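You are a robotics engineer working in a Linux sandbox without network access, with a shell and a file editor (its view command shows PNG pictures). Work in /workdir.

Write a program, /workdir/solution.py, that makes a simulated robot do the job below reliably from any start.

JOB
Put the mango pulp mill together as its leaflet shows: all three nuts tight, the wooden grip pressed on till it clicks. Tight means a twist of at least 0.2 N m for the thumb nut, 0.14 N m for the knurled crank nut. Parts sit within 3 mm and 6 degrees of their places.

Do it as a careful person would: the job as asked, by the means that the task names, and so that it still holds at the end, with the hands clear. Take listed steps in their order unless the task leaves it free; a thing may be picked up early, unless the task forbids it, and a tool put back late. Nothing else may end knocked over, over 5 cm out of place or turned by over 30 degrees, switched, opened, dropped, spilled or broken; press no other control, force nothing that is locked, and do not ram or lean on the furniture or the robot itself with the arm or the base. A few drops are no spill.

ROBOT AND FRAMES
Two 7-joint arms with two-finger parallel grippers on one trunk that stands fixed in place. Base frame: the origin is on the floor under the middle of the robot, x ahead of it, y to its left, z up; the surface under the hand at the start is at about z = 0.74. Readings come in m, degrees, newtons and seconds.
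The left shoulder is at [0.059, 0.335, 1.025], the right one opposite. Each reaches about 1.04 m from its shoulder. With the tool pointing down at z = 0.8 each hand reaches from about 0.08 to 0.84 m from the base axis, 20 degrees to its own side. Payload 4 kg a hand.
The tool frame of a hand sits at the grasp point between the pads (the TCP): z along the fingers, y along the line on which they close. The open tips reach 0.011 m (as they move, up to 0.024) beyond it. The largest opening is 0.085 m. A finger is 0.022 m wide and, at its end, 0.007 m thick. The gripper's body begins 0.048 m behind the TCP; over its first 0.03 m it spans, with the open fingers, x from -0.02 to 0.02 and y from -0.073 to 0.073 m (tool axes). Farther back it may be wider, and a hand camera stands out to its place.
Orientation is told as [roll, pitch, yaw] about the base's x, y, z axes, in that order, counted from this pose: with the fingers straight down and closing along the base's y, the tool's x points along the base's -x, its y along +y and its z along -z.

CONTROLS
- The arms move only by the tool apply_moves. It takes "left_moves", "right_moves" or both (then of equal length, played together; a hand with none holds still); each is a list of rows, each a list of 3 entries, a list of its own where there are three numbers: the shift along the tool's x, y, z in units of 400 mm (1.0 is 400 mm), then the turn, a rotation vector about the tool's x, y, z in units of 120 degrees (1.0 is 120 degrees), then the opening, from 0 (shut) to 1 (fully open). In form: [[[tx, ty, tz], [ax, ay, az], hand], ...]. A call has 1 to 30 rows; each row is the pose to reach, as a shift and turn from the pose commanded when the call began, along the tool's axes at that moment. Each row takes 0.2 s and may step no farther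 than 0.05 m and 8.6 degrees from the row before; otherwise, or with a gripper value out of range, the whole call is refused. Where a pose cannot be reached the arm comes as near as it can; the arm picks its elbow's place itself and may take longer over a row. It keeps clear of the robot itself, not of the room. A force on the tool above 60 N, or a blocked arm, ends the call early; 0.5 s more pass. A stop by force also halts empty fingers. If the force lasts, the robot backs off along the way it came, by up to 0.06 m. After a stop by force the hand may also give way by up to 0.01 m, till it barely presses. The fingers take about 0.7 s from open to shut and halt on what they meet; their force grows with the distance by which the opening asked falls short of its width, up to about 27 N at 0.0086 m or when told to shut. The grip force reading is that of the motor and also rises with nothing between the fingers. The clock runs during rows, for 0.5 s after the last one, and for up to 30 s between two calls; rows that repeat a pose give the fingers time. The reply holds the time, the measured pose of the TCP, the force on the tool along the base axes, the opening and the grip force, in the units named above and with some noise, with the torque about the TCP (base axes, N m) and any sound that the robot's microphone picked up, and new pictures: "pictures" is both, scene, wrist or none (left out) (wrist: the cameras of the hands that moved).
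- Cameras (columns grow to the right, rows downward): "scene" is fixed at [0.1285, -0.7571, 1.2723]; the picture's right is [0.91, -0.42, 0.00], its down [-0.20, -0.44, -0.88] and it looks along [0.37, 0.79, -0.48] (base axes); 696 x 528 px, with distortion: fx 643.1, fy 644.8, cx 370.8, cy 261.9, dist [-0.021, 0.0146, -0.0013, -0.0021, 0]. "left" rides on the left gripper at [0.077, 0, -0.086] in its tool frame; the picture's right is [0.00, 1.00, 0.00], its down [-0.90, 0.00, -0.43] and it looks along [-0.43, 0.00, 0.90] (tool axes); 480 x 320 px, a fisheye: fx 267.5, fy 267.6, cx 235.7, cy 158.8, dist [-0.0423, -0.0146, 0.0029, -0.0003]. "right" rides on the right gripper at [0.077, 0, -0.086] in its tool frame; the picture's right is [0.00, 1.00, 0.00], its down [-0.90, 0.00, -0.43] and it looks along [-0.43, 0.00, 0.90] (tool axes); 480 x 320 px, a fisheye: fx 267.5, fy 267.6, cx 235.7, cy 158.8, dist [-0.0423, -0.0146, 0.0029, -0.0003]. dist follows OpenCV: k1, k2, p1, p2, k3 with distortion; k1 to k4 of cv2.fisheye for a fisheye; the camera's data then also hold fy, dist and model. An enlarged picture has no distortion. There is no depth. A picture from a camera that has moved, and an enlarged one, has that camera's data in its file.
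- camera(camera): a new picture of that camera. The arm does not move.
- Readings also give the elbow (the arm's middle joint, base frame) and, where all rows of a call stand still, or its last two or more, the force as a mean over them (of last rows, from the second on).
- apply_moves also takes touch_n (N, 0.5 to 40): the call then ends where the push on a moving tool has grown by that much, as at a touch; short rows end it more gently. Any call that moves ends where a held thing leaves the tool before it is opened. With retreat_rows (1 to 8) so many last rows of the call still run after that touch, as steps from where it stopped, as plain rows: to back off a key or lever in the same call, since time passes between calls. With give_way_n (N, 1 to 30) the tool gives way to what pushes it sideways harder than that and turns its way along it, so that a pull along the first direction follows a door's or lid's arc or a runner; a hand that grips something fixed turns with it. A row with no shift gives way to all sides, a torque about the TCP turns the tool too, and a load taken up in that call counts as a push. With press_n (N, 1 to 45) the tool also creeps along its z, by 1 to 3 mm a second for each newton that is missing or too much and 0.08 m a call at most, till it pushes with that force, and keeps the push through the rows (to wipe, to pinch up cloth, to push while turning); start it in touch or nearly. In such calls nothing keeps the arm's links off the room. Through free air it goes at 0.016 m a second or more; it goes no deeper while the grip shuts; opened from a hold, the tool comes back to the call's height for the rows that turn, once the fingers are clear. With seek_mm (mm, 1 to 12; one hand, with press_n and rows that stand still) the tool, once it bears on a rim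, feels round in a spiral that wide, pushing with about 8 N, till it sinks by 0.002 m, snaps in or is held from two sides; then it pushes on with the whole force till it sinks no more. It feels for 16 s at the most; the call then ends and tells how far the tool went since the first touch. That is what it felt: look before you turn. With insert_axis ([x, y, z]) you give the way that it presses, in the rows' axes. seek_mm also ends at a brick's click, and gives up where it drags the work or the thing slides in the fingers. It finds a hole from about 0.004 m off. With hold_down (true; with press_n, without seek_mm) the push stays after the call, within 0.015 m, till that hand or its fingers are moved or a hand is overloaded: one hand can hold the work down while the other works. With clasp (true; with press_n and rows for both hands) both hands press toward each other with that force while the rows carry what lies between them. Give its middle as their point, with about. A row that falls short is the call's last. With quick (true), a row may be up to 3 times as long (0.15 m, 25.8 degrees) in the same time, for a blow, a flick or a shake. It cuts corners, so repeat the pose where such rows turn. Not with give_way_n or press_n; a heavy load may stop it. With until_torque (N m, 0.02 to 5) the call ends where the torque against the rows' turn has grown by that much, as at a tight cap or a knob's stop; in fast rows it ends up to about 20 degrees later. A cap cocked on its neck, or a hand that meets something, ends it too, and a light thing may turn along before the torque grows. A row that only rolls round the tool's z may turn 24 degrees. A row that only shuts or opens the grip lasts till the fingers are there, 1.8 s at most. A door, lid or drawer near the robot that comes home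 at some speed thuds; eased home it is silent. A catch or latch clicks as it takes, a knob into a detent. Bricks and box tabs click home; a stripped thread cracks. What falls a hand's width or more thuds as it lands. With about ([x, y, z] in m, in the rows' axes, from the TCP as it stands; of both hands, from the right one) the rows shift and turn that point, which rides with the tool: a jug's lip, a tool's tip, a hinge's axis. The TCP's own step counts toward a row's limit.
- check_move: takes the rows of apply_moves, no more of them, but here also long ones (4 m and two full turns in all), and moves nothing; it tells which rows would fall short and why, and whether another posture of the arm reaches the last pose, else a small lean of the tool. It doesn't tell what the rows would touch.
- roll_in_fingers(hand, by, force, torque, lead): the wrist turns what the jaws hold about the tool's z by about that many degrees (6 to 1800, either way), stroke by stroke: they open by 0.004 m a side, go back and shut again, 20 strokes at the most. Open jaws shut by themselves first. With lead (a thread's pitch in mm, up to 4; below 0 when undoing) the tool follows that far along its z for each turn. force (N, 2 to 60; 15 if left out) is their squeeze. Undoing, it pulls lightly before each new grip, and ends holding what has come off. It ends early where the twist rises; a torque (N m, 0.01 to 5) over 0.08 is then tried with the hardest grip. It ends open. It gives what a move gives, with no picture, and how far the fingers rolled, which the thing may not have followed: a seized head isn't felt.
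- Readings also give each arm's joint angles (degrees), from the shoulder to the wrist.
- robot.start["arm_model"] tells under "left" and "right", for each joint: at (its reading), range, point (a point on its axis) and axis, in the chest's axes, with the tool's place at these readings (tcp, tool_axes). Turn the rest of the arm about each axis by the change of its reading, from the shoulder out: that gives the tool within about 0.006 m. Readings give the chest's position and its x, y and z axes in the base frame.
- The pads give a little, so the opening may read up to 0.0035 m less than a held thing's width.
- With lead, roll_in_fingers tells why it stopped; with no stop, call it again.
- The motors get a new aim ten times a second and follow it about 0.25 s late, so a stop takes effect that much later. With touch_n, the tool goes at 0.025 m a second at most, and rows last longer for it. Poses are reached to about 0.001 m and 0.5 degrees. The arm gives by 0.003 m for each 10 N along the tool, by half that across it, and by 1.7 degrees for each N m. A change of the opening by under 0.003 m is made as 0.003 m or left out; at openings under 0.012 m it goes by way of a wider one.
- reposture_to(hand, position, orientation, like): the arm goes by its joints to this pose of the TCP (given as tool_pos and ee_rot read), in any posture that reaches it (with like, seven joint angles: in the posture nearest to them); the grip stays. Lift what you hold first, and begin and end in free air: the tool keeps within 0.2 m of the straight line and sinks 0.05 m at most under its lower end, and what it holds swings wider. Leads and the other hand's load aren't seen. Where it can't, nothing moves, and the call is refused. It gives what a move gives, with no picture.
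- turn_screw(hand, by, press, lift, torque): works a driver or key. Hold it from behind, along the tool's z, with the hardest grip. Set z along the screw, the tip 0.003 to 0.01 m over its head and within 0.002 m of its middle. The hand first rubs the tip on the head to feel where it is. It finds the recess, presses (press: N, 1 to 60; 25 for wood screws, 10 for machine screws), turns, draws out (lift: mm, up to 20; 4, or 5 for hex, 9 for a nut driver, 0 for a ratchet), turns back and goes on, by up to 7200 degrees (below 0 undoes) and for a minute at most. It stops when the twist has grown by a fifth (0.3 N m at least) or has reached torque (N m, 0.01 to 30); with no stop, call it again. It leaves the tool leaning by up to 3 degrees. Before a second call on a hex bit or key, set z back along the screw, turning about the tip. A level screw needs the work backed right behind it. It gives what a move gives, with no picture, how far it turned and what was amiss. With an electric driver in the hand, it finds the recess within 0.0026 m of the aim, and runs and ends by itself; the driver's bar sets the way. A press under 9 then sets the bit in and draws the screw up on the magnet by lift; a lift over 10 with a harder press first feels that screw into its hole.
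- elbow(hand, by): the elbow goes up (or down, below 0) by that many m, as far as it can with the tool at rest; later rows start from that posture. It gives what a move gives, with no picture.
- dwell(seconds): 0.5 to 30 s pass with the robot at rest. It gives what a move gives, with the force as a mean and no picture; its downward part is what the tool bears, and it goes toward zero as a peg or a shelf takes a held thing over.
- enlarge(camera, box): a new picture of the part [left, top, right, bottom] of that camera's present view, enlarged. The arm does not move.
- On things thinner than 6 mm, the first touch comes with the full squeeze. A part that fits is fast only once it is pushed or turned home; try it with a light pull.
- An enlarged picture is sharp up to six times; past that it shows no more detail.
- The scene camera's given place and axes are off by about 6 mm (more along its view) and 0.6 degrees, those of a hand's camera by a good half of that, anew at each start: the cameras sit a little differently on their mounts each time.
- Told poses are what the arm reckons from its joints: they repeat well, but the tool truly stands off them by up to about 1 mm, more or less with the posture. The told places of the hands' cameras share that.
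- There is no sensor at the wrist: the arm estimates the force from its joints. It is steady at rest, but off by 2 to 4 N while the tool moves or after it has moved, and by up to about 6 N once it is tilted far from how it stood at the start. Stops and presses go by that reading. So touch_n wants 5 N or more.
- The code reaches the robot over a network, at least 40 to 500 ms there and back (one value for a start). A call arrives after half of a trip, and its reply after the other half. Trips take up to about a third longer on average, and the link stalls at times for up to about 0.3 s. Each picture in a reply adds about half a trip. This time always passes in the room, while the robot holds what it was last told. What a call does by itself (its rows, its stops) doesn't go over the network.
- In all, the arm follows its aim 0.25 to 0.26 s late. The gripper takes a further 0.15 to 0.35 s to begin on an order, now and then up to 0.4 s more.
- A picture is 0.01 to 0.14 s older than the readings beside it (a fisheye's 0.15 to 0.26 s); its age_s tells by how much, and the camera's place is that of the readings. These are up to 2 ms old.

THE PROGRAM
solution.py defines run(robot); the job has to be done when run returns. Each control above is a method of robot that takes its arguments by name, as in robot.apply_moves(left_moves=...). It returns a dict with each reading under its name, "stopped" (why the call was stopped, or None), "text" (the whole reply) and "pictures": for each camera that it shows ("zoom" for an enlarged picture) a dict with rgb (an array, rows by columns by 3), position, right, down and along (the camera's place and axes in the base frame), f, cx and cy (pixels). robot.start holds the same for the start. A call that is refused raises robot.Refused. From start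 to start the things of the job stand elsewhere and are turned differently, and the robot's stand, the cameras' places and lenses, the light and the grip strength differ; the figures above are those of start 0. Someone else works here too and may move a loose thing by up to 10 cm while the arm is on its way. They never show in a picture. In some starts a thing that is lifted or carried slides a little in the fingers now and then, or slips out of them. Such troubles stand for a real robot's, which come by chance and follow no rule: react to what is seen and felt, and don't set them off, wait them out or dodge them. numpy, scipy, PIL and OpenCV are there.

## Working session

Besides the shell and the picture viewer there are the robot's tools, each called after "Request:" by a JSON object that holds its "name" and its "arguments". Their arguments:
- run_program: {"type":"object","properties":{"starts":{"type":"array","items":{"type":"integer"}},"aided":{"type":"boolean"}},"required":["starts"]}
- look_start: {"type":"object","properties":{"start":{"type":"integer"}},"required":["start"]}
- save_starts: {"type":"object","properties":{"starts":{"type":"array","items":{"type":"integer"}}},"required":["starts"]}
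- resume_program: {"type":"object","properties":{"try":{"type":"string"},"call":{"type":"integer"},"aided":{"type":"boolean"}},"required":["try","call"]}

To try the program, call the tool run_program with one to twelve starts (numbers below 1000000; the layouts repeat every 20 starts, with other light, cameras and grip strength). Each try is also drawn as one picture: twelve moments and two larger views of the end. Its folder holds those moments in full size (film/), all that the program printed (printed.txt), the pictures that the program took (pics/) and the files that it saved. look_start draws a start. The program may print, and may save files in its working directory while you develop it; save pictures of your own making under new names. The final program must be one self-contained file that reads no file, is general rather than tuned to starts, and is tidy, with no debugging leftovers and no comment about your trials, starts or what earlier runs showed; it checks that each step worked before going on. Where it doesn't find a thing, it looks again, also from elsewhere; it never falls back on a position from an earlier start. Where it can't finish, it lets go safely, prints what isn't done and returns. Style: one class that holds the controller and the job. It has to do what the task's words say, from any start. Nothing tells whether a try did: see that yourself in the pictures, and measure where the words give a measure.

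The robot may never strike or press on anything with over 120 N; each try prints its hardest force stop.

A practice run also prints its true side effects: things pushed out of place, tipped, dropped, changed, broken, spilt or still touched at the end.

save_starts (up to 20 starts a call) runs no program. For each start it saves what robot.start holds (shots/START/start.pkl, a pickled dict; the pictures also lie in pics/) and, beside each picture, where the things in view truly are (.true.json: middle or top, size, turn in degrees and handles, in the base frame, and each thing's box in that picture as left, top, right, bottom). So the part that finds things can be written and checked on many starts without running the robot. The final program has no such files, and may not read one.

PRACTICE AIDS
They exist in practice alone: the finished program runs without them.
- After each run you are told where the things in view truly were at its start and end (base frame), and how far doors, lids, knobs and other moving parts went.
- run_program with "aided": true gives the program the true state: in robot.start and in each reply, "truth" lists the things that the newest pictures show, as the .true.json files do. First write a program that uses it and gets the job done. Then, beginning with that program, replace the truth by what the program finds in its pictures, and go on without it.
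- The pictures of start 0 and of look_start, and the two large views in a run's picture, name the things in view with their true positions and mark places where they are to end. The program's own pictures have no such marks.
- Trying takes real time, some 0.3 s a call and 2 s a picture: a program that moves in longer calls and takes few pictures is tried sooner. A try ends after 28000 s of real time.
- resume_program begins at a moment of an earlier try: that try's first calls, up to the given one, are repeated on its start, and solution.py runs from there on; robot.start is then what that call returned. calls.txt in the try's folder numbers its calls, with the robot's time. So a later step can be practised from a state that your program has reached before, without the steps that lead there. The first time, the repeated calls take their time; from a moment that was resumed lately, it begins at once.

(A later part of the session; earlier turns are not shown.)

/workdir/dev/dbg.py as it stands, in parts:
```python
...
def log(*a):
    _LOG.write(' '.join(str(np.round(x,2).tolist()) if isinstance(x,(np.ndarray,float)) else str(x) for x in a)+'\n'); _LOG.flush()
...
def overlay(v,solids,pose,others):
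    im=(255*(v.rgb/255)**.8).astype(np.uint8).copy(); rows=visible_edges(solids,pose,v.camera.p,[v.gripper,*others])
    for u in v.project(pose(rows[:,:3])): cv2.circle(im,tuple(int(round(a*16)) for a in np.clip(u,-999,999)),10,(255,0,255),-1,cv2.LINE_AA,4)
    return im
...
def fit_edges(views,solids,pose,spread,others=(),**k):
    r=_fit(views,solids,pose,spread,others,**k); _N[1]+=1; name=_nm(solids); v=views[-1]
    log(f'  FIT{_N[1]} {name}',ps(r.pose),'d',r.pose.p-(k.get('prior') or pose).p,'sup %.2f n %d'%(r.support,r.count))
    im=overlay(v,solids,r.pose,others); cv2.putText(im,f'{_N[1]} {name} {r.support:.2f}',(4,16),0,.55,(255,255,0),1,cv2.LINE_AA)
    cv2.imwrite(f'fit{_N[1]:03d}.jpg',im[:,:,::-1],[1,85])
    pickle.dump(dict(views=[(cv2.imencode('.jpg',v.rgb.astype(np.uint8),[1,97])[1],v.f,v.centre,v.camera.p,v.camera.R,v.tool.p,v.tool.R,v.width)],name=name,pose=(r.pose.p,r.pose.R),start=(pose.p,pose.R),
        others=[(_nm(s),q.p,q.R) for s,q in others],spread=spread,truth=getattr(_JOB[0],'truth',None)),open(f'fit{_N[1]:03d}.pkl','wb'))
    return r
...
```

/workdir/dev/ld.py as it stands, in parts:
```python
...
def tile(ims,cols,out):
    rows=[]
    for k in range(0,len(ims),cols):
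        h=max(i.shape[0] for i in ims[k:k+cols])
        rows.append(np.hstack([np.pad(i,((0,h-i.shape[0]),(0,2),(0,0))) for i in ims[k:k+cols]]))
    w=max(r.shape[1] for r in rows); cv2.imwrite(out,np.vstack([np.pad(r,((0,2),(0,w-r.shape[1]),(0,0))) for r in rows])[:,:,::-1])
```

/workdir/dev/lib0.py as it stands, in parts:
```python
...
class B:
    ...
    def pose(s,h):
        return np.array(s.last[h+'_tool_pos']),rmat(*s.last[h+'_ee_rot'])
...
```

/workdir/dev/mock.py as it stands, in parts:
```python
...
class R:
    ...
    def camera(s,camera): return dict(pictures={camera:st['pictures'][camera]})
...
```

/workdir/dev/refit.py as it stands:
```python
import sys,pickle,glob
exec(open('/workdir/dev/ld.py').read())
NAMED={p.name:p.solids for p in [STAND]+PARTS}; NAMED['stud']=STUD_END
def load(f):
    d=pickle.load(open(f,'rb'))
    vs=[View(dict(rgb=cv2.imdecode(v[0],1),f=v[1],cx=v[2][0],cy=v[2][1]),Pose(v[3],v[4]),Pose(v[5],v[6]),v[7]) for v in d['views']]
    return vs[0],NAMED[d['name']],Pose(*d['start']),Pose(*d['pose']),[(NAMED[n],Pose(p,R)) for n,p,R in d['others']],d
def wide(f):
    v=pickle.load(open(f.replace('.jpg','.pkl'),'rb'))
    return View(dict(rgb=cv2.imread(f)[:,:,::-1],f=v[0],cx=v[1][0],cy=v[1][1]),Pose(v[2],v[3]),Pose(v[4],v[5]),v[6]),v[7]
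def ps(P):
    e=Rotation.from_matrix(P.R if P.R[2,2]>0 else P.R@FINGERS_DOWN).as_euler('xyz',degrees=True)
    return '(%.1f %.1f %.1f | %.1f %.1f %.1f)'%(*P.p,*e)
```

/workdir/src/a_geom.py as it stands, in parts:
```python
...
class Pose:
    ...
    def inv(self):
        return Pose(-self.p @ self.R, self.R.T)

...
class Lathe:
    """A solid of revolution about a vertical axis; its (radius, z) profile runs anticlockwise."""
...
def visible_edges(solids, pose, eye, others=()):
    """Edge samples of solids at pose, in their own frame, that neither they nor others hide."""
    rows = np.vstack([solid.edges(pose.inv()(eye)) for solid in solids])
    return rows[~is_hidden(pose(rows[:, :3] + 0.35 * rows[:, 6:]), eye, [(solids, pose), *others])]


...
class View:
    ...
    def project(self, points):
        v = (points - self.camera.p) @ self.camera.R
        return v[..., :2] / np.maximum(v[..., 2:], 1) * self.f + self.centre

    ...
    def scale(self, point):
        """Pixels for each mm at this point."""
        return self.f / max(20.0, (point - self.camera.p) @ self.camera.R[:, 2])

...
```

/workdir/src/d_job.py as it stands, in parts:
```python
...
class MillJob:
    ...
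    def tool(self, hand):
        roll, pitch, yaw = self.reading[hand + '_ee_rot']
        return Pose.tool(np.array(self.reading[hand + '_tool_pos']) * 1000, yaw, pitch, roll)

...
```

```bash
cd /workdir && cat > dev/held_stats.py <<'E'
import re,sys,glob,collections
rows=collections.defaultdict(list)
for f in sorted(glob.glob(f'runs/{sys.argv[1]}_start*/log.txt')):
    L=open(f).read().split('\n'); s=f.split('start')[1].split('/')[0]
    for i,l in enumerate(L):
        if l.startswith('SEE_HELD'):
            a,b=L[i+1],L[i+2]
            m=[re.match(r'\s+FIT(\d+) ([a-z ]+) \((.*?)\) d (\[.*?\]) sup ([\d.]+)',x) for x in (a,b)]
            if not all(m): continue
            T=[re.search(r'(\[.*?\]) yaw (\S+) tilt (\S+) (\[.*\])',x) for x in L[i+4:i+6] if x.startswith('  TRUE')]
            p=[float(v) for v in m[0][3].replace('|','').split()]
            T=sorted(T,key=lambda t:abs(eval(t[1])[2]*1e3-p[2]))
            t=T[0] if T else None
            rows[m[0][2]].append(f"s{s:>2} F{m[0][1]} firm {m[0][5]} {m[0][4]} slid {m[1][5]} {m[1][4]} rot {m[1][3].split('|')[1]}"+(f" | true-firm xy {eval(t[1])[0]*1e3-p[0]:.1f} {eval(t[1])[1]*1e3-p[1]:.1f} z {eval(t[4])[0]*1e3-p[2]:.1f} tilt {t[3]}" if t else ''))
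for k,v in rows.items():
    if len(sys.argv)>2 and k not in sys.argv[2:]: continue
    print('==',k); print('\n'.join(v))
E
python3 dev/held_stats.py 017
```

```text
== cup
s 1 F14 firm 0.28 [1.52, 0.61, 0.01] slid 0.43 [2.5, 0.39, 6.74] rot  1.2 -2.5 -11.6 | true-firm xy -1.1 -1.0 z 10.3 tilt 1
s 1 F17 firm 0.42 [0.12, -0.02, -0.01] slid 0.92 [-1.69, -0.08, 3.55] rot  -0.8 2.6 -11.5 | true-firm xy -0.7 -0.5 z 2.4 tilt 3
s10 F14 firm 0.82 [-0.35, -0.73, -0.26] slid 0.94 [-0.09, -0.17, -0.74] rot  -0.1 0.0 37.5 | true-firm xy 0.4 0.8 z 0.1 tilt 0
s13 F18 firm 0.83 [0.38, 0.08, -0.23] slid 0.92 [0.59, 0.41, -0.51] rot  0.5 -0.4 20.5 | true-firm xy -0.3 -1.3 z 0.2 tilt 0
s16 F14 firm 0.91 [-0.38, 0.49, -0.14] slid 0.93 [-0.37, 0.67, -0.3] rot  0.1 -0.1 47.2 | true-firm xy 0.3 0.3 z -0.5 tilt 0
s18 F14 firm 0.61 [-0.15, 0.11, -0.2] slid 0.91 [0.14, 0.44, -1.25] rot  0.3 -0.1 4.6 | true-firm xy -0.1 0.4 z -0.3 tilt 0
s19 F14 firm 0.92 [0.15, 0.37, 0.15] slid 0.91 [-0.04, 0.28, 0.33] rot  0.1 -0.2 -0.3 | true-firm xy -0.7 0.3 z 0.1 tilt 0
s 2 F17 firm 0.87 [0.28, 0.07, -0.19] slid 0.93 [0.48, 0.29, -0.43] rot  0.4 -0.4 8.2 | true-firm xy -0.5 -0.3 z -0.4 tilt 0
s 3 F21 firm 0.64 [0.11, 0.44, -0.21] slid 0.93 [0.27, 0.88, -1.1] rot  0.2 -0.7 30.5 | true-firm xy -0.3 -1.2 z 0.3 tilt 0
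s 4 F23 firm 0.69 [0.02, 0.7, -0.22] slid 0.93 [0.25, 0.98, -1.01] rot  0.4 -0.2 18.7 | true-firm xy -0.1 -0.9 z 0.5 tilt 0
s 7 F17 firm 0.86 [0.31, 0.25, -0.23] slid 0.94 [0.46, 0.54, -0.51] rot  0.3 -0.6 23.5 | true-firm xy 0.0 -0.7 z 0.0 tilt 0
s 8 F14 firm 0.88 [-0.19, 0.09, -0.26] slid 0.90 [-0.01, 0.38, -0.73] rot  0.2 -0.1 28.5 | true-firm xy 0.1 -0.4 z 0.4 tilt 0
s 9 F26 firm 0.85 [-0.22, 0.32, -0.24] slid 0.94 [-0.29, 0.71, -0.54] rot  -0.0 -0.4 61.3 | true-firm xy 0.5 0.5 z -0.1 tilt 0
== hopper
s10 F20 firm 0.32 [-0.34, 0.34, 0.04] slid 0.79 [-2.8, 1.32, -2.45] rot  1.7 1.5 36.7 | true-firm xy -0.7 1.1 z -5.4 tilt 2
s13 F31 firm 0.37 [-1.37, 0.52, -0.3] slid 0.76 [-1.85, 1.88, -2.16] rot  2.0 0.8 21.6 | true-firm xy -0.1 -0.5 z -4.2 tilt 2
s16 F20 firm 0.36 [-1.54, 0.09, -0.06] slid 0.69 [-2.55, 0.2, -1.14] rot  0.8 0.6 47.4 | true-firm xy -0.7 0.4 z -3.3 tilt 1
s18 F20 firm 0.48 [-1.91, 0.25, -0.26] slid 0.76 [-1.24, 1.59, -2.24] rot  1.0 0.4 4.3 | true-firm xy 0.8 1.4 z -2.8 tilt 1
s19 F20 firm 0.46 [-1.6, 0.45, -0.42] slid 0.81 [-2.52, 2.21, -0.92] rot  1.7 1.0 -0.9 | true-firm xy -0.3 1.3 z -3.5 tilt 2
s 2 F23 firm 0.45 [-1.15, 0.18, -0.32] slid 0.81 [-1.39, 1.76, -1.44] rot  1.4 0.6 8.3 | true-firm xy 0.1 0.5 z -2.8 tilt 2
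s 3 F27 firm 0.42 [-1.45, 0.44, -0.67] slid 0.79 [-1.59, 1.33, -2.65] rot  1.5 1.2 30.4 | true-firm xy 0.8 0.1 z -3.7 tilt 2
s 4 F29 firm 0.39 [-1.48, -0.03, 0.36] slid 0.42 [-1.77, -0.09, -0.83] rot  -0.4 0.2 17.8 | true-firm xy 0.6 0.9 z -7.3 tilt 2
s 7 F23 firm 0.23 [-0.16, 0.8, 0.11] slid 0.34 [-2.43, 1.28, -1.35] rot  1.0 -0.1 23.7 | true-firm xy -0.1 0.2 z -11.4 tilt 3
s 7 F26 firm 0.37 [-0.93, 0.15, -0.1] slid 0.39 [0.94, 1.13, -2.41] rot  0.8 -0.8 23.2 | true-firm xy 2.9 -0.6 z -10.2 tilt 1
s 7 F29 firm 0.30 [0.09, 0.54, 0.1] slid 0.79 [3.96, 1.34, -8.19] rot  1.3 -0.4 23.2 | true-firm xy 2.9 -0.2 z -9.9 tilt 1
s 8 F20 firm 0.49 [-1.29, 0.58, -0.42] slid 0.77 [-1.94, 1.53, -1.76] rot  1.4 0.9 28.2 | true-firm xy 0.7 1.0 z -3.2 tilt 2
s 9 F32 firm 0.48 [-1.68, -0.35, -0.28] slid 0.79 [-2.41, -0.03, -1.82] rot  1.4 1.0 61.4 | true-firm xy 0.4 0.6 z -3.6 tilt 2
== sieve
s10 F31 firm 0.79 [-0.01, 0.0, -0.11] slid 0.82 [0.05, 0.14, -0.38] rot  0.1 0.1 36.5 | true-firm xy 0.7 0.6 z 0.5 tilt 0
s13 F37 firm 0.90 [-0.2, -0.15, -0.08] slid 0.88 [-0.13, -0.07, -0.27] rot  0.3 -0.2 21.6 | true-firm xy -0.3 -0.1 z -0.1 tilt 0
s16 F26 firm 0.86 [-0.09, 0.18, 0.04] slid 0.86 [-0.09, 0.11, 0.16] rot  -0.1 0.2 47.2 | true-firm xy -0.1 0.0 z -0.5 tilt 0
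s18 F26 firm 0.67 [-0.11, 0.08, -0.09] slid 0.86 [0.36, 0.36, -0.81] rot  -0.1 -0.0 4.9 | true-firm xy 0.4 0.4 z 0.2 tilt 0
s19 F26 firm 0.85 [0.17, 0.17, 0.11] slid 0.90 [-0.04, -0.04, 0.56] rot  -0.2 -0.0 -1.2 | true-firm xy -0.3 0.0 z -0.1 tilt 0
s 2 F29 firm 0.90 [0.13, -0.0, -0.05] slid 0.90 [0.17, 0.05, -0.16] rot  0.2 -0.2 8.2 | true-firm xy -0.4 0.2 z -0.5 tilt 0
s 3 F33 firm 0.77 [0.06, 0.2, -0.17] slid 0.87 [0.17, 0.52, -0.91] rot  0.4 -0.4 29.9 | true-firm xy 0.4 -0.6 z 0.0 tilt 0
s 4 F35 firm 0.76 [-0.03, 0.01, -0.14] slid 0.86 [0.16, 0.26, -0.83] rot  0.2 -0.1 17.9 | true-firm xy -0.4 -0.7 z 0.5 tilt 0
s 7 F35 firm 0.42 [-0.21, -0.16, -0.0] slid 0.90 [-0.02, -0.02, -4.23] rot  -0.1 0.4 23.5 | true-firm xy 0.3 0.4 z -4.7 tilt 1
s 8 F26 firm 0.86 [-0.19, -0.18, -0.14] slid 0.92 [-0.14, -0.06, -0.47] rot  -0.2 -0.3 28.5 | true-firm xy 0.6 -0.4 z 0.3 tilt 0
s 9 F38 firm 0.85 [-0.05, 0.01, -0.14] slid 0.90 [-0.07, 0.13, -0.43] rot  -0.2 0.3 61.5 | true-firm xy 0.2 0.6 z -0.1 tilt 0
== paddle
s10 F37 firm 0.78 [0.06, 0.08, 0.0] slid 0.79 [0.07, 0.06, 0.03] rot  -0.2 -0.1 85.1 | true-firm xy 8.5 -5.4 z -0.7 tilt 0
s16 F32 firm 0.76 [-0.02, 0.24, 0.05] slid 0.77 [-0.13, -0.44, 1.48] rot  -0.2 -0.3 102.1 | true-firm xy 8.5 -3.2 z -0.7 tilt 0
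s18 F32 firm 0.74 [0.17, -0.03, -0.04] slid 0.77 [0.15, 0.22, -0.71] rot  -0.0 0.3 86.9 | true-firm xy 7.1 -4.8 z -0.2 tilt 0
s19 F32 firm 0.64 [-0.03, -0.15, 0.08] slid 0.69 [0.03, -1.17, 1.76] rot  0.0 1.4 84.0 | true-firm xy 8.0 -5.0 z -0.2 tilt 0
s 2 F38 firm 0.76 [0.03, 0.32, -0.01] slid 0.76 [0.02, 0.36, -0.05] rot  -0.2 -0.2 113.8 | true-firm xy 9.9 -1.6 z 0.2 tilt 0
s 3 F42 firm 0.84 [-0.16, -0.2, -0.07] slid 0.83 [0.05, -0.12, -0.61] rot  -0.4 0.1 2.8 | true-firm xy -3.7 -7.7 z -0.1 tilt 1
s 4 F41 firm 0.76 [-0.18, 0.05, -0.07] slid 0.79 [-0.22, 0.28, -0.56] rot  0.0 -0.4 107.4 | true-firm xy 9.1 -3.0 z -0.1 tilt 0
s 7 F41 firm 0.73 [-0.14, 0.32, -0.01] slid 0.74 [-0.16, 0.35, -0.08] rot  -0.2 -0.0 120.2 | true-firm xy 9.1 -1.0 z -0.3 tilt 0
s 8 F32 firm 0.60 [-0.33, 0.65, -0.02] slid 0.79 [-0.16, 0.58, -0.52] rot  -0.2 -0.0 88.9 | true-firm xy 9.0 -5.2 z 0.1 tilt 0
s 9 F44 firm 0.73 [-0.15, 0.52, -0.04] slid 0.72 [-0.17, 0.59, -0.21] rot  -0.3 -0.1 108.5 | true-firm xy 9.0 -1.9 z -0.7 tilt 0
== sleeve
s10 F65 firm 0.93 [0.05, 0.19, 0.02] slid 0.95 [-0.1, 0.34, 0.21] rot  0.1 0.1 -14.9 | true-firm xy -0.7 -0.4 z -0.8 tilt 0
s16 F60 firm 0.92 [0.04, -0.04, -0.04] slid 0.93 [0.28, -0.32, -0.65] rot  0.2 0.2 -14.4 | true-firm xy 0.4 0.3 z -0.4 tilt 0
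s18 F60 firm 0.96 [0.17, -0.11, -0.04] slid 0.97 [0.36, -0.35, -0.51] rot  -0.1 -0.1 -14.6 | true-firm xy 0.0 0.4 z 0.5 tilt 0
s19 F63 firm 0.92 [-0.09, 0.13, -0.03] slid 0.94 [0.13, -0.05, -0.42] rot  0.2 -0.0 -15.3 | true-firm xy 0.3 -0.2 z 0.5 tilt 0
s 2 F66 firm 0.91 [-0.06, 0.28, -0.02] slid 0.92 [0.03, 0.22, -0.22] rot  0.6 -0.2 -14.6 | true-firm xy -0.4 -0.4 z -0.6 tilt 0
s 3 F70 firm 0.93 [0.28, -0.1, 0.0] slid 0.94 [0.24, -0.05, -0.0] rot  0.0 0.5 -15.2 | true-firm xy 0.1 -0.1 z -0.1 tilt 0
s 4 F69 firm 0.96 [0.22, -0.09, -0.02] slid 0.96 [0.34, -0.19, -0.27] rot  0.2 -0.1 -15.4 | true-firm xy 0.8 -0.4 z -0.4 tilt 0
s 7 F69 firm 0.96 [-0.39, 0.53, -0.05] slid 0.96 [0.03, 0.02, -0.93] rot  -0.4 -0.0 -15.4 | true-firm xy -0.2 0.0 z -0.6 tilt 0
s 8 F60 firm 0.92 [0.12, -0.03, -0.03] slid 0.94 [0.27, -0.19, -0.39] rot  0.3 0.2 -14.9 | true-firm xy 0.6 0.2 z 0.3 tilt 0
s 9 F72 firm 0.90 [0.13, -0.04, -0.02] slid 0.91 [0.23, -0.16, -0.2] rot  -0.4 -0.2 -15.2 | true-firm xy -0.7 0.6 z -0.7 tilt 0
== bridge
s10 F72 firm 0.99 [0.57, 0.3, -0.01] slid 0.99 [0.54, 0.32, 0.03] rot  -0.3 -0.1 -153.0 | true-firm xy -0.4 -0.3 z -0.9 tilt 0
s16 F67 firm 0.94 [0.21, 0.32, -0.12] slid 0.97 [0.28, 0.33, -0.72] rot  0.1 0.1 -142.6 | true-firm xy 0.3 -0.2 z 0.1 tilt 0
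s18 F67 firm 0.55 [0.31, 0.14, 0.0] slid 0.97 [-0.09, 0.09, -3.72] rot  0.1 0.5 -95.3 | true-firm xy -0.3 -0.6 z -3.4 tilt 0
s19 F70 firm 0.87 [0.23, -0.09, -0.11] slid 0.89 [0.18, -0.07, -0.71] rot  0.3 -0.2 -10.4 | true-firm xy 0.2 0.0 z -0.3 tilt 0
s 2 F73 firm 0.93 [-0.02, -0.33, -0.09] slid 0.93 [-0.03, -0.31, -0.31] rot  -0.1 0.3 -92.0 | true-firm xy -0.3 0.0 z 0.5 tilt 0
s 3 F77 firm 0.93 [0.03, 0.01, 0.01] slid 0.94 [0.01, -0.01, 0.04] rot  -0.4 -0.2 -70.3 | true-firm xy -0.3 -0.3 z -0.8 tilt 1
s 4 F76 firm 0.46 [0.06, -0.36, -0.03] slid 0.94 [-0.08, 0.13, -2.55] rot  0.1 -0.4 -82.1 | true-firm xy 0.5 -0.1 z -2.5 tilt 0
s 7 F76 firm 0.86 [0.11, -0.7, -0.11] slid 0.95 [0.09, -0.57, -1.16] rot  0.1 -0.4 -76.5 | true-firm xy -0.6 1.1 z -0.1 tilt 0
s 8 F67 firm 0.97 [-0.03, -0.06, -0.15] slid 0.97 [-0.05, -0.01, -0.7] rot  0.1 0.0 -71.4 | true-firm xy 0.8 0.5 z -0.3 tilt 0
s 9 F79 firm 0.92 [-0.21, -0.26, -0.01] slid 0.92 [-0.18, -0.25, -0.08] rot  0.3 -0.4 -129.2 | true-firm xy -0.4 0.9 z 0.3 tilt 0
== thumb nut
s10 F78 firm 0.94 [0.28, -0.34, 0.01] slid 0.94 [0.19, -0.08, 0.29] rot  0.3 -0.1 -24.8 | true-firm xy 0.0 -0.4 z -0.2 tilt 0
s10 F85 firm 0.92 [0.28, -0.27, 0.02] slid 0.97 [0.18, -0.07, 0.29] rot  0.3 -0.3 -24.4 | true-firm xy -0.1 -0.4 z -0.6 tilt 0
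s16 F73 firm 0.94 [-0.04, 0.0, -0.02] slid 0.89 [0.16, -0.42, -0.55] rot  -0.2 0.0 -24.9 | true-firm xy 0.5 0.0 z -0.6 tilt 0
s16 F80 firm 0.34 [-0.11, 0.15, 0.0] slid 0.89 [-0.02, -0.35, 3.28] rot  -0.5 -0.2 -25.4 | true-firm xy 0.0 0.4 z 4.0 tilt 0
s18 F75 firm 0.89 [0.03, -0.21, -0.03] slid 0.88 [0.38, -0.78, -0.77] rot  -0.1 -0.4 -25.1 | true-firm xy -0.2 -0.2 z -0.6 tilt 0
s18 F94 firm 0.70 [-0.18, 0.1, 0.03] slid 1.00 [-0.65, 1.14, 1.69] rot  -0.0 -0.5 25.0 | true-firm xy -0.8 2.2 z -0.2 tilt 179
s18 F98 firm 1.00 [-0.09, 0.01, -0.0] slid 1.00 [-0.09, -0.0, -0.03] rot  -0.0 0.1 24.7 | true-firm xy -1.0 0.5 z -2.0 tilt 179
s18 F102 firm 0.98 [-0.01, 0.02, -0.0] slid 0.98 [-0.03, 0.02, 0.01] rot  0.3 0.1 24.9 | true-firm xy -0.1 0.3 z -1.9 tilt 180
s18 F106 firm 0.98 [-0.01, 0.02, -0.0] slid 1.00 [0.01, -0.05, -0.08] rot  -0.1 0.2 25.3 | true-firm xy -0.5 0.9 z -2.4 tilt 179
s19 F76 firm 0.90 [0.04, -0.03, -0.0] slid 0.88 [0.08, -0.25, -0.2] rot  -0.2 -0.0 -25.0 | true-firm xy 0.3 0.5 z 0.1 tilt 0
s19 F83 firm 0.85 [-0.13, 0.21, -0.01] slid 0.81 [0.05, -0.05, -0.32] rot  -0.2 -0.4 -25.4 | true-firm xy 0.2 0.1 z 0.4 tilt 0
s 2 F81 firm 0.90 [0.18, -0.26, -0.02] slid 0.93 [0.3, -0.48, -0.32] rot  0.4 -0.1 -25.1 | true-firm xy -0.4 0.1 z -0.6 tilt 0
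s 2 F100 firm 0.91 [0.5, -0.73, -0.02] slid 0.89 [0.6, -0.91, -0.3] rot  0.1 0.3 -25.1 | true-firm xy 0.1 0.0 z 0.3 tilt 0
s 3 F83 firm 0.93 [0.36, -0.42, 0.0] slid 0.92 [0.41, -0.48, -0.08] rot  0.4 -0.2 -24.9 | true-firm xy 0.2 0.2 z 0.0 tilt 0
s 3 F90 firm 0.90 [0.37, -0.44, -0.0] slid 0.89 [0.44, -0.51, -0.08] rot  -0.0 0.0 -24.7 | true-firm xy 0.1 0.0 z -0.5 tilt 0
s 4 F82 firm 0.91 [-0.05, 0.18, -0.02] slid 0.91 [0.12, -0.2, -0.53] rot  -0.1 0.2 -25.2 | true-firm xy -0.1 -0.3 z 0.3 tilt 0
s 4 F89 firm 0.87 [-0.1, 0.19, -0.01] slid 0.93 [0.05, 0.01, -0.29] rot  0.2 0.1 -25.2 | true-firm xy 0.3 -0.6 z 0.6 tilt 0
s 7 F82 firm 0.84 [-0.27, 0.55, -0.03] slid 0.94 [0.04, -0.07, -0.83] rot  -0.3 -0.4 -25.2 | true-firm xy -0.2 0.7 z -0.3 tilt 0
s 7 F89 firm 0.84 [-0.26, 0.6, -0.03] slid 0.83 [0.08, 0.1, -0.73] rot  -0.2 -0.4 -25.1 | true-firm xy -0.7 -0.2 z -0.6 tilt 0
s 8 F73 firm 0.89 [0.01, 0.05, -0.02] slid 0.88 [0.21, -0.3, -0.5] rot  -0.2 -0.1 -25.0 | true-firm xy 0.6 -0.2 z -0.6 tilt 0
s 8 F80 firm 0.86 [0.08, 0.03, -0.02] slid 0.89 [0.27, -0.2, -0.38] rot  0.4 -0.4 -25.2 | true-firm xy 0.3 0.3 z 0.2 tilt 0
s 9 F85 firm 0.88 [-0.01, 0.13, -0.0] slid 0.91 [0.09, -0.03, -0.17] rot  -0.6 -0.7 -25.2 | true-firm xy -0.2 0.9 z 0.1 tilt 0
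s 9 F92 firm 0.92 [0.18, -0.19, -0.01] slid 0.89 [0.21, -0.37, -0.19] rot  -0.6 0.0 -25.3 | true-firm xy -0.1 0.6 z -0.4 tilt 0
== crank
s10 F92 firm 0.93 [-0.0, 0.27, 0.05] slid 0.96 [-0.03, -0.26, 0.75] rot  0.2 0.9 86.1 | true-firm xy 1.8 23.6 z -0.6 tilt 1
s16 F87 firm 0.66 [-0.06, 0.43, -0.01] slid 0.93 [0.02, 0.01, 0.11] rot  0.2 2.9 103.4 | true-firm xy -5.2 24.3 z -2.9 tilt 3
s19 F90 firm 0.94 [-0.06, -0.32, -0.0] slid 0.94 [-0.07, -0.41, 0.1] rot  -0.3 -0.0 84.6 | true-firm xy 2.4 23.9 z 0.3 tilt 0
s 2 F107 firm 0.94 [-0.02, -0.06, 0.01] slid 0.94 [0.06, -0.27, 0.3] rot  0.1 0.7 113.2 | true-firm xy -10.2 22.4 z -0.2 tilt 0
s 3 F97 firm 0.60 [-0.23, 0.22, -0.02] slid 0.95 [0.22, -0.42, 0.47] rot  -0.0 4.1 123.9 | true-firm xy -13.6 20.9 z -4.0 tilt 4
s 4 F96 firm 0.97 [-0.03, -0.09, 0.01] slid 0.95 [0.02, -0.24, 0.2] rot  -0.4 0.3 108.0 | true-firm xy -7.3 23.2 z -0.4 tilt 0
s 7 F96 firm 0.94 [0.41, -0.7, -0.05] slid 0.95 [0.16, -0.32, -0.63] rot  -0.2 0.0 122.2 | true-firm xy -13.1 21.5 z 0.1 tilt 0
s 8 F87 firm 0.46 [0.02, 0.11, -0.03] slid 0.95 [0.0, -0.33, -0.16] rot  0.2 4.9 93.5 | true-firm xy -1.0 25.2 z -5.1 tilt 5
s 9 F99 firm 0.94 [0.06, -0.24, 0.04] slid 0.94 [0.21, -0.63, 0.55] rot  0.2 0.3 108.5 | true-firm xy -8.0 23.4 z -0.1 tilt 0
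== crank nut
s10 F101 firm 0.72 [-0.01, -0.03, -0.02] slid 0.92 [0.98, -1.57, -1.86] rot  -0.5 -1.3 -25.4 | true-firm xy -0.7 -0.3 z -0.2 tilt 0
s16 F96 firm 0.68 [0.08, -0.21, -0.01] slid 0.92 [1.05, -1.97, -2.07] rot  -1.1 -1.2 -25.3 | true-firm xy 0.5 0.1 z 0.0 tilt 0
s19 F99 firm 0.60 [0.02, 0.04, -0.01] slid 0.88 [1.12, -1.87, -2.29] rot  -1.2 -1.9 -25.0 | true-firm xy -0.1 0.5 z 0.2 tilt 0
s 2 F116 firm 0.67 [0.07, 0.03, -0.02] slid 0.86 [0.91, -1.39, -1.75] rot  -0.5 -1.2 -25.2 | true-firm xy -0.9 -0.2 z -0.6 tilt 0
s 3 F106 firm 0.63 [-0.02, 0.32, -0.02] slid 0.92 [0.94, -1.63, -2.26] rot  -1.3 -0.7 -25.7 | true-firm xy 0.0 0.3 z -0.6 tilt 0
s 4 F105 firm 0.72 [0.04, -0.09, -0.02] slid 0.94 [0.98, -1.72, -2.01] rot  -1.0 -1.3 -24.9 | true-firm xy 0.2 -0.6 z 0.3 tilt 0
s 7 F105 firm 0.66 [-0.29, 0.67, -0.01] slid 0.98 [1.08, -1.49, -2.73] rot  -0.8 -1.9 -25.3 | true-firm xy -0.3 0.1 z 0.2 tilt 0
s 8 F96 firm 0.76 [0.16, -0.28, -0.02] slid 0.98 [1.21, -2.25, -2.28] rot  -1.3 -1.4 -25.3 | true-firm xy 0.0 -0.4 z 0.2 tilt 0
s 9 F108 firm 0.77 [0.27, -0.24, -0.01] slid 0.94 [0.88, -1.28, -1.16] rot  -0.9 -1.7 -25.2 | true-firm xy -0.5 1.1 z 0.4 tilt 0
== grip
s10 F110 firm 0.69 [0.05, 1.52, 0.03] slid 0.86 [-0.06, 0.18, 2.62] rot  -0.1 -0.3 120.2 | true-firm xy -0.7 -1.5 z 1.9 tilt 0
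s 2 F125 firm 0.85 [-0.09, 0.28, -0.0] slid 0.76 [-0.04, 0.36, 0.15] rot  -1.0 -0.4 149.1 | true-firm xy -0.2 0.5 z 0.3 tilt 0
s 9 F117 firm 0.81 [-0.0, -0.15, -0.0] slid 0.77 [0.05, -0.25, -0.11] rot  0.1 0.4 143.3 | true-firm xy -0.3 0.7 z 0.2 tilt 0
```

```bash
cd /workdir && cat > /tmp/a.py <<'E'
exec(open('/workdir/dev/refit.py').read())
ims=[]
for f in ['runs/017_start3/fit106.pkl','runs/017_start3/fit107.pkl','runs/017_start8/fit096.pkl','runs/017_start9/fit108.pkl']:
    v,sol,st,po,oth,d=load(f)
    ims.append(overlay(v,[(sol,po)],k=2,gam=.6,crop=60))
    ims.append(overlay(v,[],k=2,gam=.6)[:,:])
    a=(v.project(po(visible_edges(sol,po,v.camera.p,[v.gripper])[:,:3]))+.5)*2
    lo=np.maximum(a.min(0)-60,0).astype(int); hi=(a.max(0)+60).astype(int); ims[-1]=ims[-1][lo[1]:hi[1],lo[0]:hi[0]]
    print(v.scale(po.p),v.rgb.shape)
tile(ims[:1]+ims[2:4]+ims[4:6]+ims[7:8],3,'v/a.png')
E
python3 /tmp/a.py
```

```text
9.813995252348468 (480, 480, 3)
9.605151699577032 (480, 480, 3)
9.951051553495034 (480, 480, 3)
9.92459096620743 (480, 480, 3)
```

View /workdir/v/a.png

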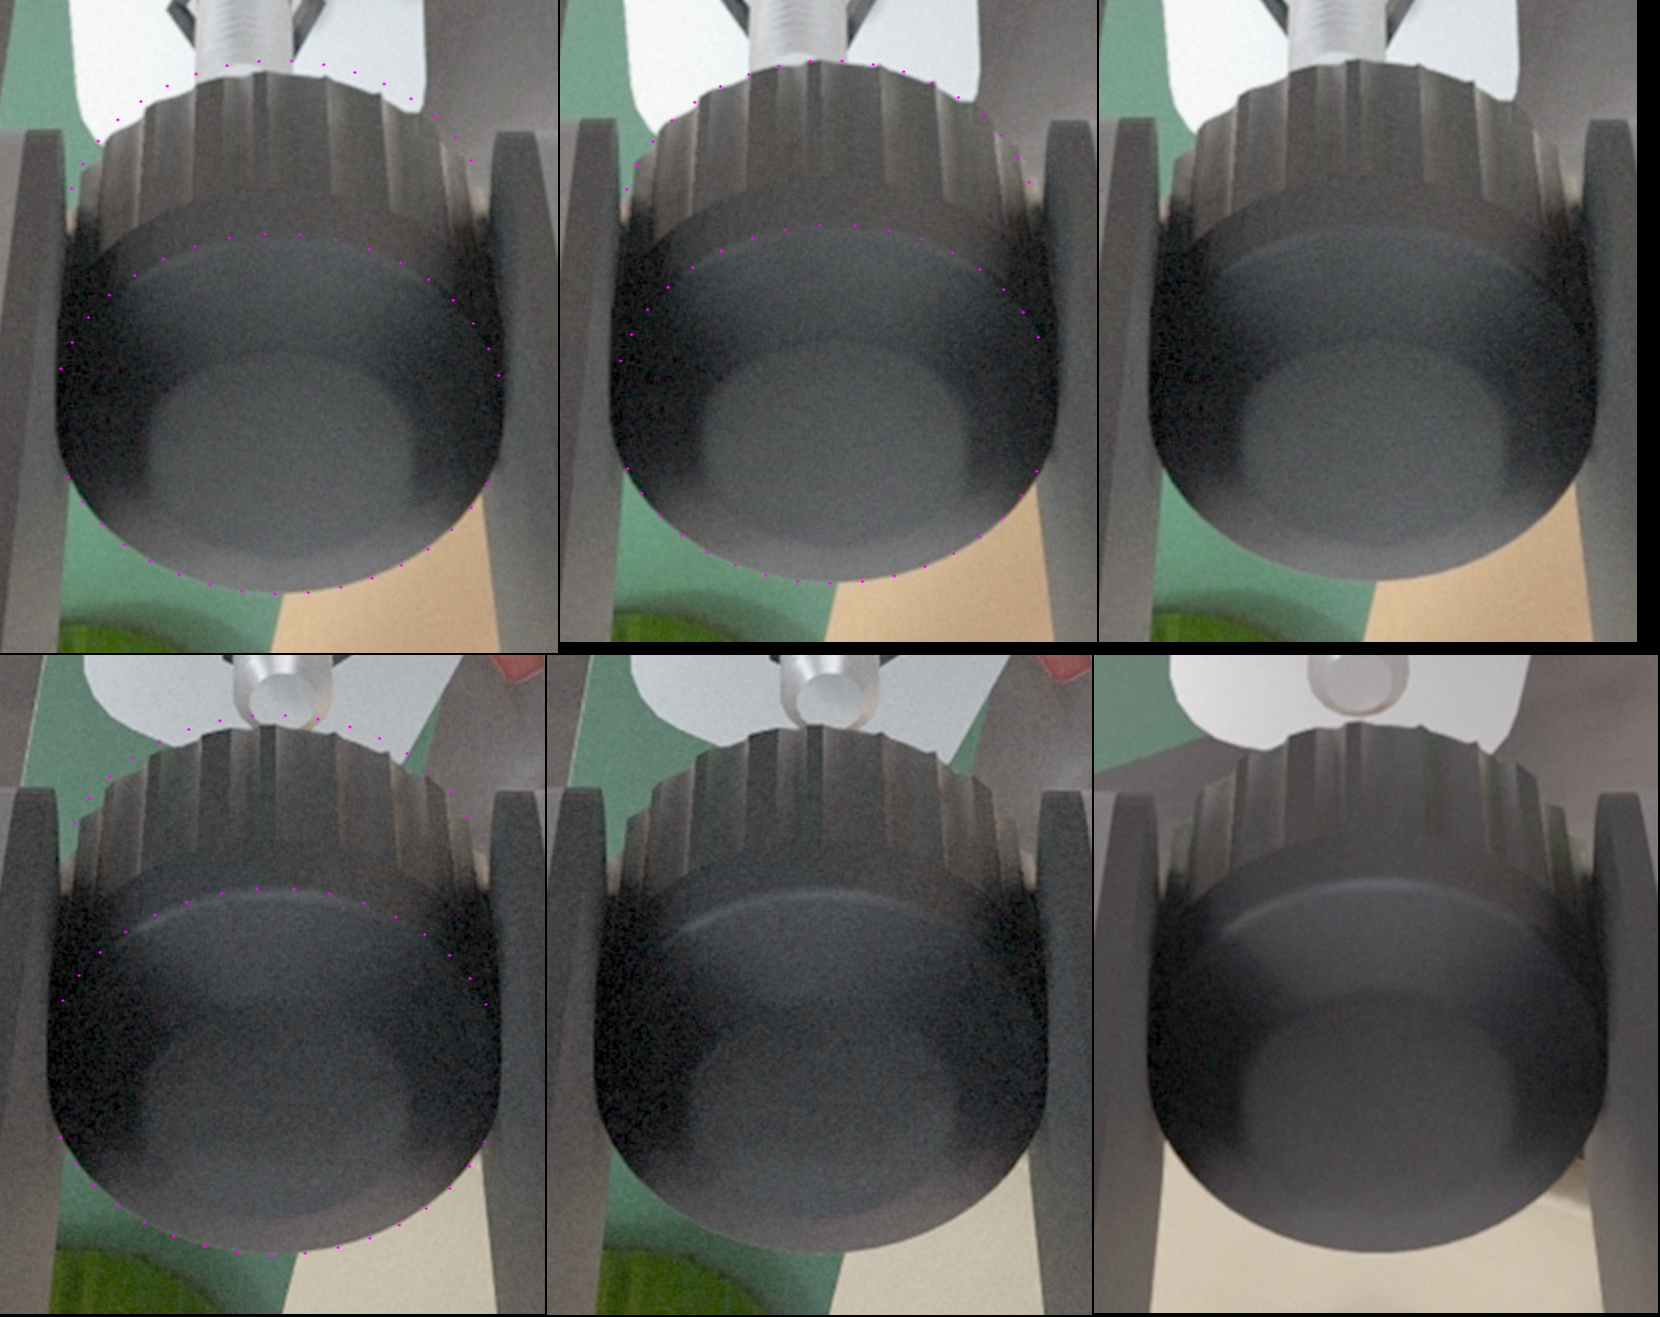

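```bash
cd /workdir && cat > /tmp/a.py <<'E'
exec(open('/workdir/dev/refit.py').read())
fs={10:101,16:96,19:99,2:116,3:106,4:105,7:105,8:96,9:108}
D=[load(f'runs/017_start{s}/fit{n:03d}.pkl') for s,n in fs.items()]
for r0,r1,z1 in [(10.95,10.4,13.8),(10.6,10.4,13.8),(10.5,10.4,13.8),(10.4,10.4,13.8),(10.3,10.4,13.8),(10.45,10.45,13.8),(10.4,10.4,13.6),(10.4,10.4,14),(10.5,10.5,13.6)]:
    sol=[Lathe([(0,0),(r0,0),(r1,z1),(6,16.5),(0,17)])]
    out=[]
    for v,_,st,po,oth,d in D:
        held=v.tool.inv()@st; pivot=held.inv()([0,0,15])
        a=fit_edges([v],sol,st,[1.5,1.5,.1,.3,.3,0],pivot=pivot)
        b=fit_edges([v],sol,st,[3,3,4,5,5,0],pivot=pivot,reaches=(5,3,1.6,1,.6,.4))
        out.append([a.support,b.support,*((v.tool.inv()@a.pose).p-held.p),*((v.tool.inv()@b.pose).p-held.p),b.pose.tilt])
    out=np.array(out); print(r0,r1,z1,out.mean(0).round(2),out.std(0).round(2)[5:])
E
python3 /tmp/a.py; for s in 2 10; do echo "=== $s"; awk '/^SET_CRANK/{c++} c>=1' runs/017_start$s/log.txt | grep -v "TRUE \(pulp\|mill [hbo]\|sieve\|shaft\|thumb\)" | head -48 | cut -c1-200; done
```

```text
10.95 10.4 13.8 [ 0.69  0.94  0.    0.05  0.02 -1.96  0.07  2.04  1.68] [0.3  0.08 0.42 0.28]
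10.6 10.4 13.8 [ 0.84  0.92 -0.04  0.06  0.02 -0.92  0.08  1.03  0.76] [0.16 0.1  0.31 0.36]
10.5 10.4 13.8 [ 0.88  0.92 -0.02  0.05  0.02 -0.65  0.05  0.76  0.61] [0.19 0.12 0.29 0.37]
10.4 10.4 13.8 [ 0.9   0.91  0.02  0.04  0.01 -0.32  0.01  0.44  0.43] [0.3  0.08 0.4  0.33]
10.3 10.4 13.8 [ 0.91  0.89  0.04  0.03  0.01 -0.11  0.06  0.24  0.72] [0.35 0.14 0.48 0.47]
10.45 10.45 13.8 [ 0.89  0.91  0.02  0.02  0.02 -0.59  0.02  0.82  0.45] [0.3  0.08 0.41 0.33]
10.4 10.4 13.6 [ 0.9   0.91 -0.11  0.04  0.   -0.04  0.04 -0.02  0.5 ] [0.31 0.09 0.42 0.32]
10.4 10.4 14 [ 0.84  0.92  0.15  0.04  0.02 -0.64  0.06  0.95  0.61] [0.37 0.12 0.44 0.38]
10.5 10.5 13.6 [ 0.88  0.9  -0.12 -0.01  0.02 -0.56  0.07  0.7   0.66] [0.17 0.11 0.3  0.34]
=== 2
SET_CRANK_ALONG_BRIDGE
  #312 t1110 r apply  (548.8 15.5 1003.6 | 0.0 -0.1 -72.8) F [1.0, -0.7, -0.1] Mz -0.07 w 33.9 j7 64
  #313 t1112 r apply  (548.3 15.8 976.9 | 0.0 -0.1 -72.8) F [0.4, 0.0, 0.9] Mz 0.04 w 33.9 j7 63
  #314 t1113 r apply {'touch_n': 9} (549.0 15.0 958.4 | -0.1 -0.2 -73.3) F [2.0, -0.2, -0.3] Mz -0.02 w 33.9 j7 62
  #315 t1115 r apply  (548.5 15.0 958.7 | -0.1 -0.1 -73.3) F [-0.1, 0.0, -1.1] Mz 0.0 w 21.5 j7 62
  #316 t1118 r apply  (548.8 15.4 958.8 | -0.3 0.2 -91.6) F [-1.9, -0.2, -0.5] Mz -0.09 w 21.5 j7 46
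  #317 t1120 r apply  (549.4 14.9 958.7 | -0.3 0.2 -91.6) F [0.7, 0.9, -0.9] Mz -0.1 w 34.3 j7 46
  #318 t1122 r apply  (548.7 15.1 1014.0 | -0.3 0.2 -91.6) F [1.0, -1.1, -1.6] Mz -0.05 w 34.3 j7 47
  FIT129 crank (547.9 14.7 920.0 | -1.1 -0.5 76.1) d [-1.0, -0.58, 0.01] sup 0.44 n 98
!!! set_crank_along_bridge Lost the crank is not on the shaft
  TRUE mill paddle [0.554, 0.009, 0.896] yaw -42.0 tilt 1 [0.853, 0.939]
  TRUE mill crank [0.547, 0.04, 0.935] yaw 89.0 tilt 1 [0.919, 0.95]
  TRUE knurled crank nut [0.547, 0.016, 0.937] yaw 146.0 tilt 1 [0.929, 0.946]
  TRUE crank grip [0.548, 0.066, 0.946] yaw 36.0 tilt 1 [0.929, 0.964]
  TRUE mill crank tray [0.52, -0.281, 0.754] yaw -84.0 tilt 0 [0.74, 0.768]
SET_CRANK_ALONG_BRIDGE
  #322 t1127 r apply  (549.2 15.2 1003.7 | 0.1 0.0 -73.2) F [1.5, -0.1, -0.3] Mz 0.04 w 34.3 j7 64
  #323 t1129 r apply  (549.1 15.7 976.6 | 0.1 0.0 -73.2) F [2.3, -1.4, -1.4] Mz -0.14 w 34.3 j7 63
  #324 t1131 r apply {'touch_n': 9} (548.8 14.9 958.1 | 0.0 -0.1 -72.7) F [2.1, -2.4, -1.4] Mz 0.02 w 34.3 j7 63
  #325 t1132 r apply  (548.9 15.0 958.4 | 0.1 -0.1 -72.7) F [2.6, -2.8, -1.0] Mz 0.01 w 21.5 j7 63
  #326 t1136 r apply  (548.5 15.0 958.4 | 0.1 -0.1 -91.1) F [1.7, -0.4, -0.2] Mz 0.09 w 21.5 j7 46
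  #327 t1138 r apply  (548.4 15.0 958.5 | 0.1 -0.1 -91.1) F [1.7, -0.2, -0.3] Mz 0.08 w 33.5 j7 46
  #328 t1140 r apply  (548.8 14.9 1013.9 | 0.1 0.0 -91.1) F [1.2, 0.5, -2.6] Mz -0.01 w 33.5 j7 47
  FIT130 crank (549.0 15.9 920.0 | -2.9 0.2 71.5) d [0.1, 0.64, -0.03] sup 0.46 n 145
!!! set_crank_along_bridge Lost the crank is not on the shaft
  TRUE mill paddle [0.552, 0.008, 0.896] yaw -61.0 tilt 1 [0.853, 0.939]
  TRUE mill crank [0.556, 0.039, 0.935] yaw 70.0 tilt 1 [0.92, 0.95]
  TRUE knurled crank nut [0.548, 0.016, 0.937] yaw 128.0 tilt 1 [0.929, 0.946]
  TRUE crank grip [0.565, 0.063, 0.946] yaw 17.0 tilt 1 [0.929, 0.964]
  TRUE mill crank tray [0.52, -0.281, 0.754] yaw -84.0 tilt 0 [0.74, 0.768]
SET_CRANK_ALONG_BRIDGE
  #332 t1145 r apply  (549.2 15.5 1003.3 | 0.0 -0.2 -73.0) F [1.5, -0.1, -0.2] Mz 0.01 w 33.5 j7 64
  #333 t1147 r apply  (548.5 14.9 976.5 | -0.3 0.1 -73.0) F [1.8, -0.4, 1.5] Mz 0.01 w 33.5 j7 64
  #334 t1148 r apply {'touch_n': 9} (549.0 15.0 958.5 | 0.0 -0.3 -73.0) F [1.6, 0.1, -0.9] Mz 0.0 w 33.5 j7 63
  #335 t1150 r apply  (548.9 15.7 959.2 | 0.1 -0.1 -73.0) F [-0.3, -1.9, 1.3] Mz -0.01 w 21.8 j7 63
  #336 t1154 r apply  (549.1 15.6 959.3 | -0.1 -0.1 -91.7) F [1.3, -0.7, -1.4] Mz -0.06 w 21.8 j7 46
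  #337 t1155 r apply  (549.1 15.5 959.3 | -0.1 0.0 -91.7) F [1.6, -0.9, -1.6] Mz 0.0 w 33.9 j7 46
  #338 t1157 r apply  (548.9 15.6 1013.6 | -0.1 0.0 -91.7) F [0.5, -0.7, -2.7] Mz -0.15 w 33.9 j7 47
  FIT131 crank (549.3 15.2 920.0 | 0.2 -0.0 89.2) d [0.35, -0.07, -0.0] sup 0.40 n 48
!!! set_crank_along_bridge Lost the crank is not on the shaft
  TRUE mill paddle [0.549, 0.007, 0.896] yaw -79.0 tilt 1 [0.853, 0.939]
  TRUE mill crank [0.563, 0.035, 0.935] yaw 52.0 tilt 1 [0.92, 0.95]
  TRUE knurled crank nut [0.548, 0.016, 0.937] yaw 109.0 tilt 1 [0.929, 0.946]
  TRUE crank grip [0.579, 0.055, 0.946] yaw -1.0 tilt 1 [0.929, 0.964]
  TRUE mill crank tray [0.52, -0.281, 0.754] yaw -84.0 tilt 0 [0.74, 0.768]
SET_CRANK_ALONG_BRIDGE
  #342 t1162 r apply  (549.0 14.9 1004.5 | 0.0 0.0 -72.9) F [0.9, 0.4, -0.6] Mz -0.06 w 33.9 j7 64
  #343 t1164 r apply  (549.4 15.9 976.5 | 0.0 0.0 -72.9) F [2.0, 0.4, 0.1] Mz 0.08 w 33.9 j7 64
=== 10
SET_CRANK_ALONG_BRIDGE
  #283 t1028 r apply  (370.4 -42.7 1003.6 | 0.0 0.0 80.8) F [-0.2, 0.7, -0.5] Mz 0.06 w 33.9 j7 -140
  #284 t1030 r apply  (370.4 -42.8 976.9 | 0.0 0.0 81.3) F [-0.3, 0.2, -0.1] Mz 0.06 w 33.9 j7 -139
  #285 t1031 r apply {'touch_n': 9} (370.5 -42.8 958.4 | 0.0 0.0 81.3) F [-1.1, -0.2, 0.0] Mz 0.17 w 33.9 j7 -139
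  #286 t1033 r apply  (370.5 -42.8 958.6 | 0.0 0.0 81.3) F [-0.7, -0.2, 0.6] Mz 0.14 w 22.1 j7 -139
  #287 t1039 r apply  (371.2 -42.1 959.1 | -0.4 0.4 -153.0) F [2.4, 2.7, -0.5] Mz 0.11 w 22.1 j7 -24
  #288 t1041 r apply  (371.3 -42.1 959.0 | -0.4 0.3 -152.9) F [-0.3, -0.4, -0.7] Mz 0.1 w 34.4 j7 -24
  #289 t1043 r apply  (370.1 -42.3 1013.5 | -0.2 -0.1 -152.9) F [-0.4, -0.3, 0.2] Mz -0.16 w 34.4 j7 -22
  FIT114 crank (370.9 -42.3 920.0 | 0.9 -0.0 -155.5) d [0.5, 0.49, -0.01] sup 0.44 n 115
!!! set_crank_along_bridge Lost the crank is not on the shaft
  TRUE mill paddle [0.373, -0.032, 0.896] yaw 76.0 tilt 1 [0.853, 0.939]
  TRUE mill crank [0.349, -0.053, 0.935] yaw -153.0 tilt 1 [0.919, 0.95]
  TRUE knurled crank nut [0.371, -0.042, 0.937] yaw -39.0 tilt 1 [0.929, 0.946]
  TRUE crank grip [0.326, -0.064, 0.946] yaw 147.0 tilt 1 [0.929, 0.964]
  TRUE mill crank tray [0.394, -0.287, 0.754] yaw -91.0 tilt 0 [0.74, 0.768]
SET_CRANK_ALONG_BRIDGE
  #293 t1050 r apply  (370.8 -42.7 1003.2 | -0.2 0.3 81.3) F [-0.8, 0.4, 0.1] Mz 0.05 w 33.9 j7 -141
  #294 t1052 r apply  (370.2 -42.8 977.4 | 0.0 -0.1 81.0) F [-0.4, 0.0, -0.3] Mz -0.01 w 33.9 j7 -140
  #295 t1054 r apply {'touch_n': 9} (370.5 -42.9 958.5 | 0.0 -0.1 81.0) F [-1.2, 0.1, 0.6] Mz 0.04 w 33.9 j7 -140
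  #296 t1055 r apply  (370.5 -42.9 958.6 | 0.0 -0.1 81.0) F [-1.1, 0.0, 0.8] Mz 0.05 w 21.6 j7 -140
  #297 t1061 r apply  (371.7 -41.9 959.0 | -0.1 0.4 -153.1) F [3.5, 1.9, 0.5] Mz 0.01 w 21.6 j7 -26
  #298 t1063 r apply  (371.8 -41.9 959.1 | -0.2 0.3 -153.0) F [-0.1, -1.1, 0.2] Mz 0.02 w 34.4 j7 -26
  #299 t1065 r apply  (370.8 -42.1 1013.9 | 0.1 -0.1 -153.0) F [-0.9, 0.6, -0.4] Mz 0.0 w 34.4 j7 -24
  FIT115 crank (370.4 -42.2 920.0 | 1.3 -0.1 -150.5) d [0.07, 0.62, -0.03] sup 0.48 n 111
!!! set_crank_along_bridge Lost the crank is not on the shaft
  TRUE mill paddle [0.362, -0.044, 0.896] yaw -158.0 tilt 1 [0.853, 0.939]
  TRUE mill crank [0.393, -0.052, 0.935] yaw -27.0 tilt 1 [0.919, 0.95]
  TRUE knurled crank nut [0.371, -0.041, 0.937] yaw 88.0 tilt 1 [0.929, 0.946]
  TRUE crank grip [0.416, -0.063, 0.946] yaw -86.0 tilt 1 [0.929, 0.964]
  TRUE mill crank tray [0.394, -0.287, 0.754] yaw -91.0 tilt 0 [0.74, 0.768]
SET_CRANK_ALONG_BRIDGE
  #303 t1073 r apply  (369.8 -43.0 1002.9 | -0.1 0.0 81.2) F [-1.2, -0.5, 0.4] Mz -0.01 w 34.4 j7 -142
  #304 t1075 r apply  (370.3 -42.8 977.4 | -0.1 -0.1 81.2) F [-0.5, 0.2, 1.0] Mz 0.1 w 34.4 j7 -142
  #305 t1076 r apply {'touch_n': 9} (370.6 -42.6 958.4 | -0.1 0.0 81.2) F [-0.4, 0.2, 0.4] Mz 0.08 w 34.4 j7 -142
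  #306 t1078 r apply  (370.6 -42.6 958.5 | 0.5 -0.3 81.2) F [-0.5, 0.0, 0.8] Mz 0.09 w 21.6 j7 -141
  #307 t1084 r apply  (371.9 -40.7 959.1 | 0.7 0.2 -153.1) F [2.2, 3.7, 1.5] Mz -0.07 w 21.6 j7 -29
  #308 t1086 r apply  (372.0 -40.7 959.0 | 0.6 0.2 -153.0) F [-0.8, -0.9, 0.4] Mz -0.05 w 33.9 j7 -28
  #309 t1088 r apply  (370.5 -42.5 1013.4 | 0.9 -0.3 -152.9) F [-0.7, 0.0, -0.4] Mz -0.08 w 33.9 j7 -26
  FIT116 crank (370.0 -41.9 920.0 | -0.4 0.2 -161.3) d [-0.37, 0.92, 0.02] sup 0.33 n 138
!!! set_crank_along_bridge Lost the crank is not on the shaft
  TRUE mill paddle [0.378, -0.047, 0.896] yaw -31.0 tilt 0 [0.853, 0.939]
  TRUE mill crank [0.366, -0.018, 0.935] yaw 100.0 tilt 0 [0.919, 0.95]
  TRUE knurled crank nut [0.37, -0.042, 0.937] yaw -146.0 tilt 0 [0.929, 0.946]
  TRUE crank grip [0.361, 0.007, 0.946] yaw 40.0 tilt 0 [0.929, 0.964]
  TRUE mill crank tray [0.394, -0.287, 0.754] yaw -91.0 tilt 0 [0.74, 0.768]
SET_CRANK_ALONG_BRIDGE
  #313 t1095 r apply  (370.7 -42.6 1004.2 | -0.1 0.0 80.9) F [0.8, -0.1, 0.8] Mz -0.07 w 33.9 j7 -143
  #314 t1097 r apply  (370.4 -42.7 976.1 | 0.0 0.1 81.4) F [-0.3, 0.2, 0.7] Mz -0.02 w 33.6 j7 -142
```

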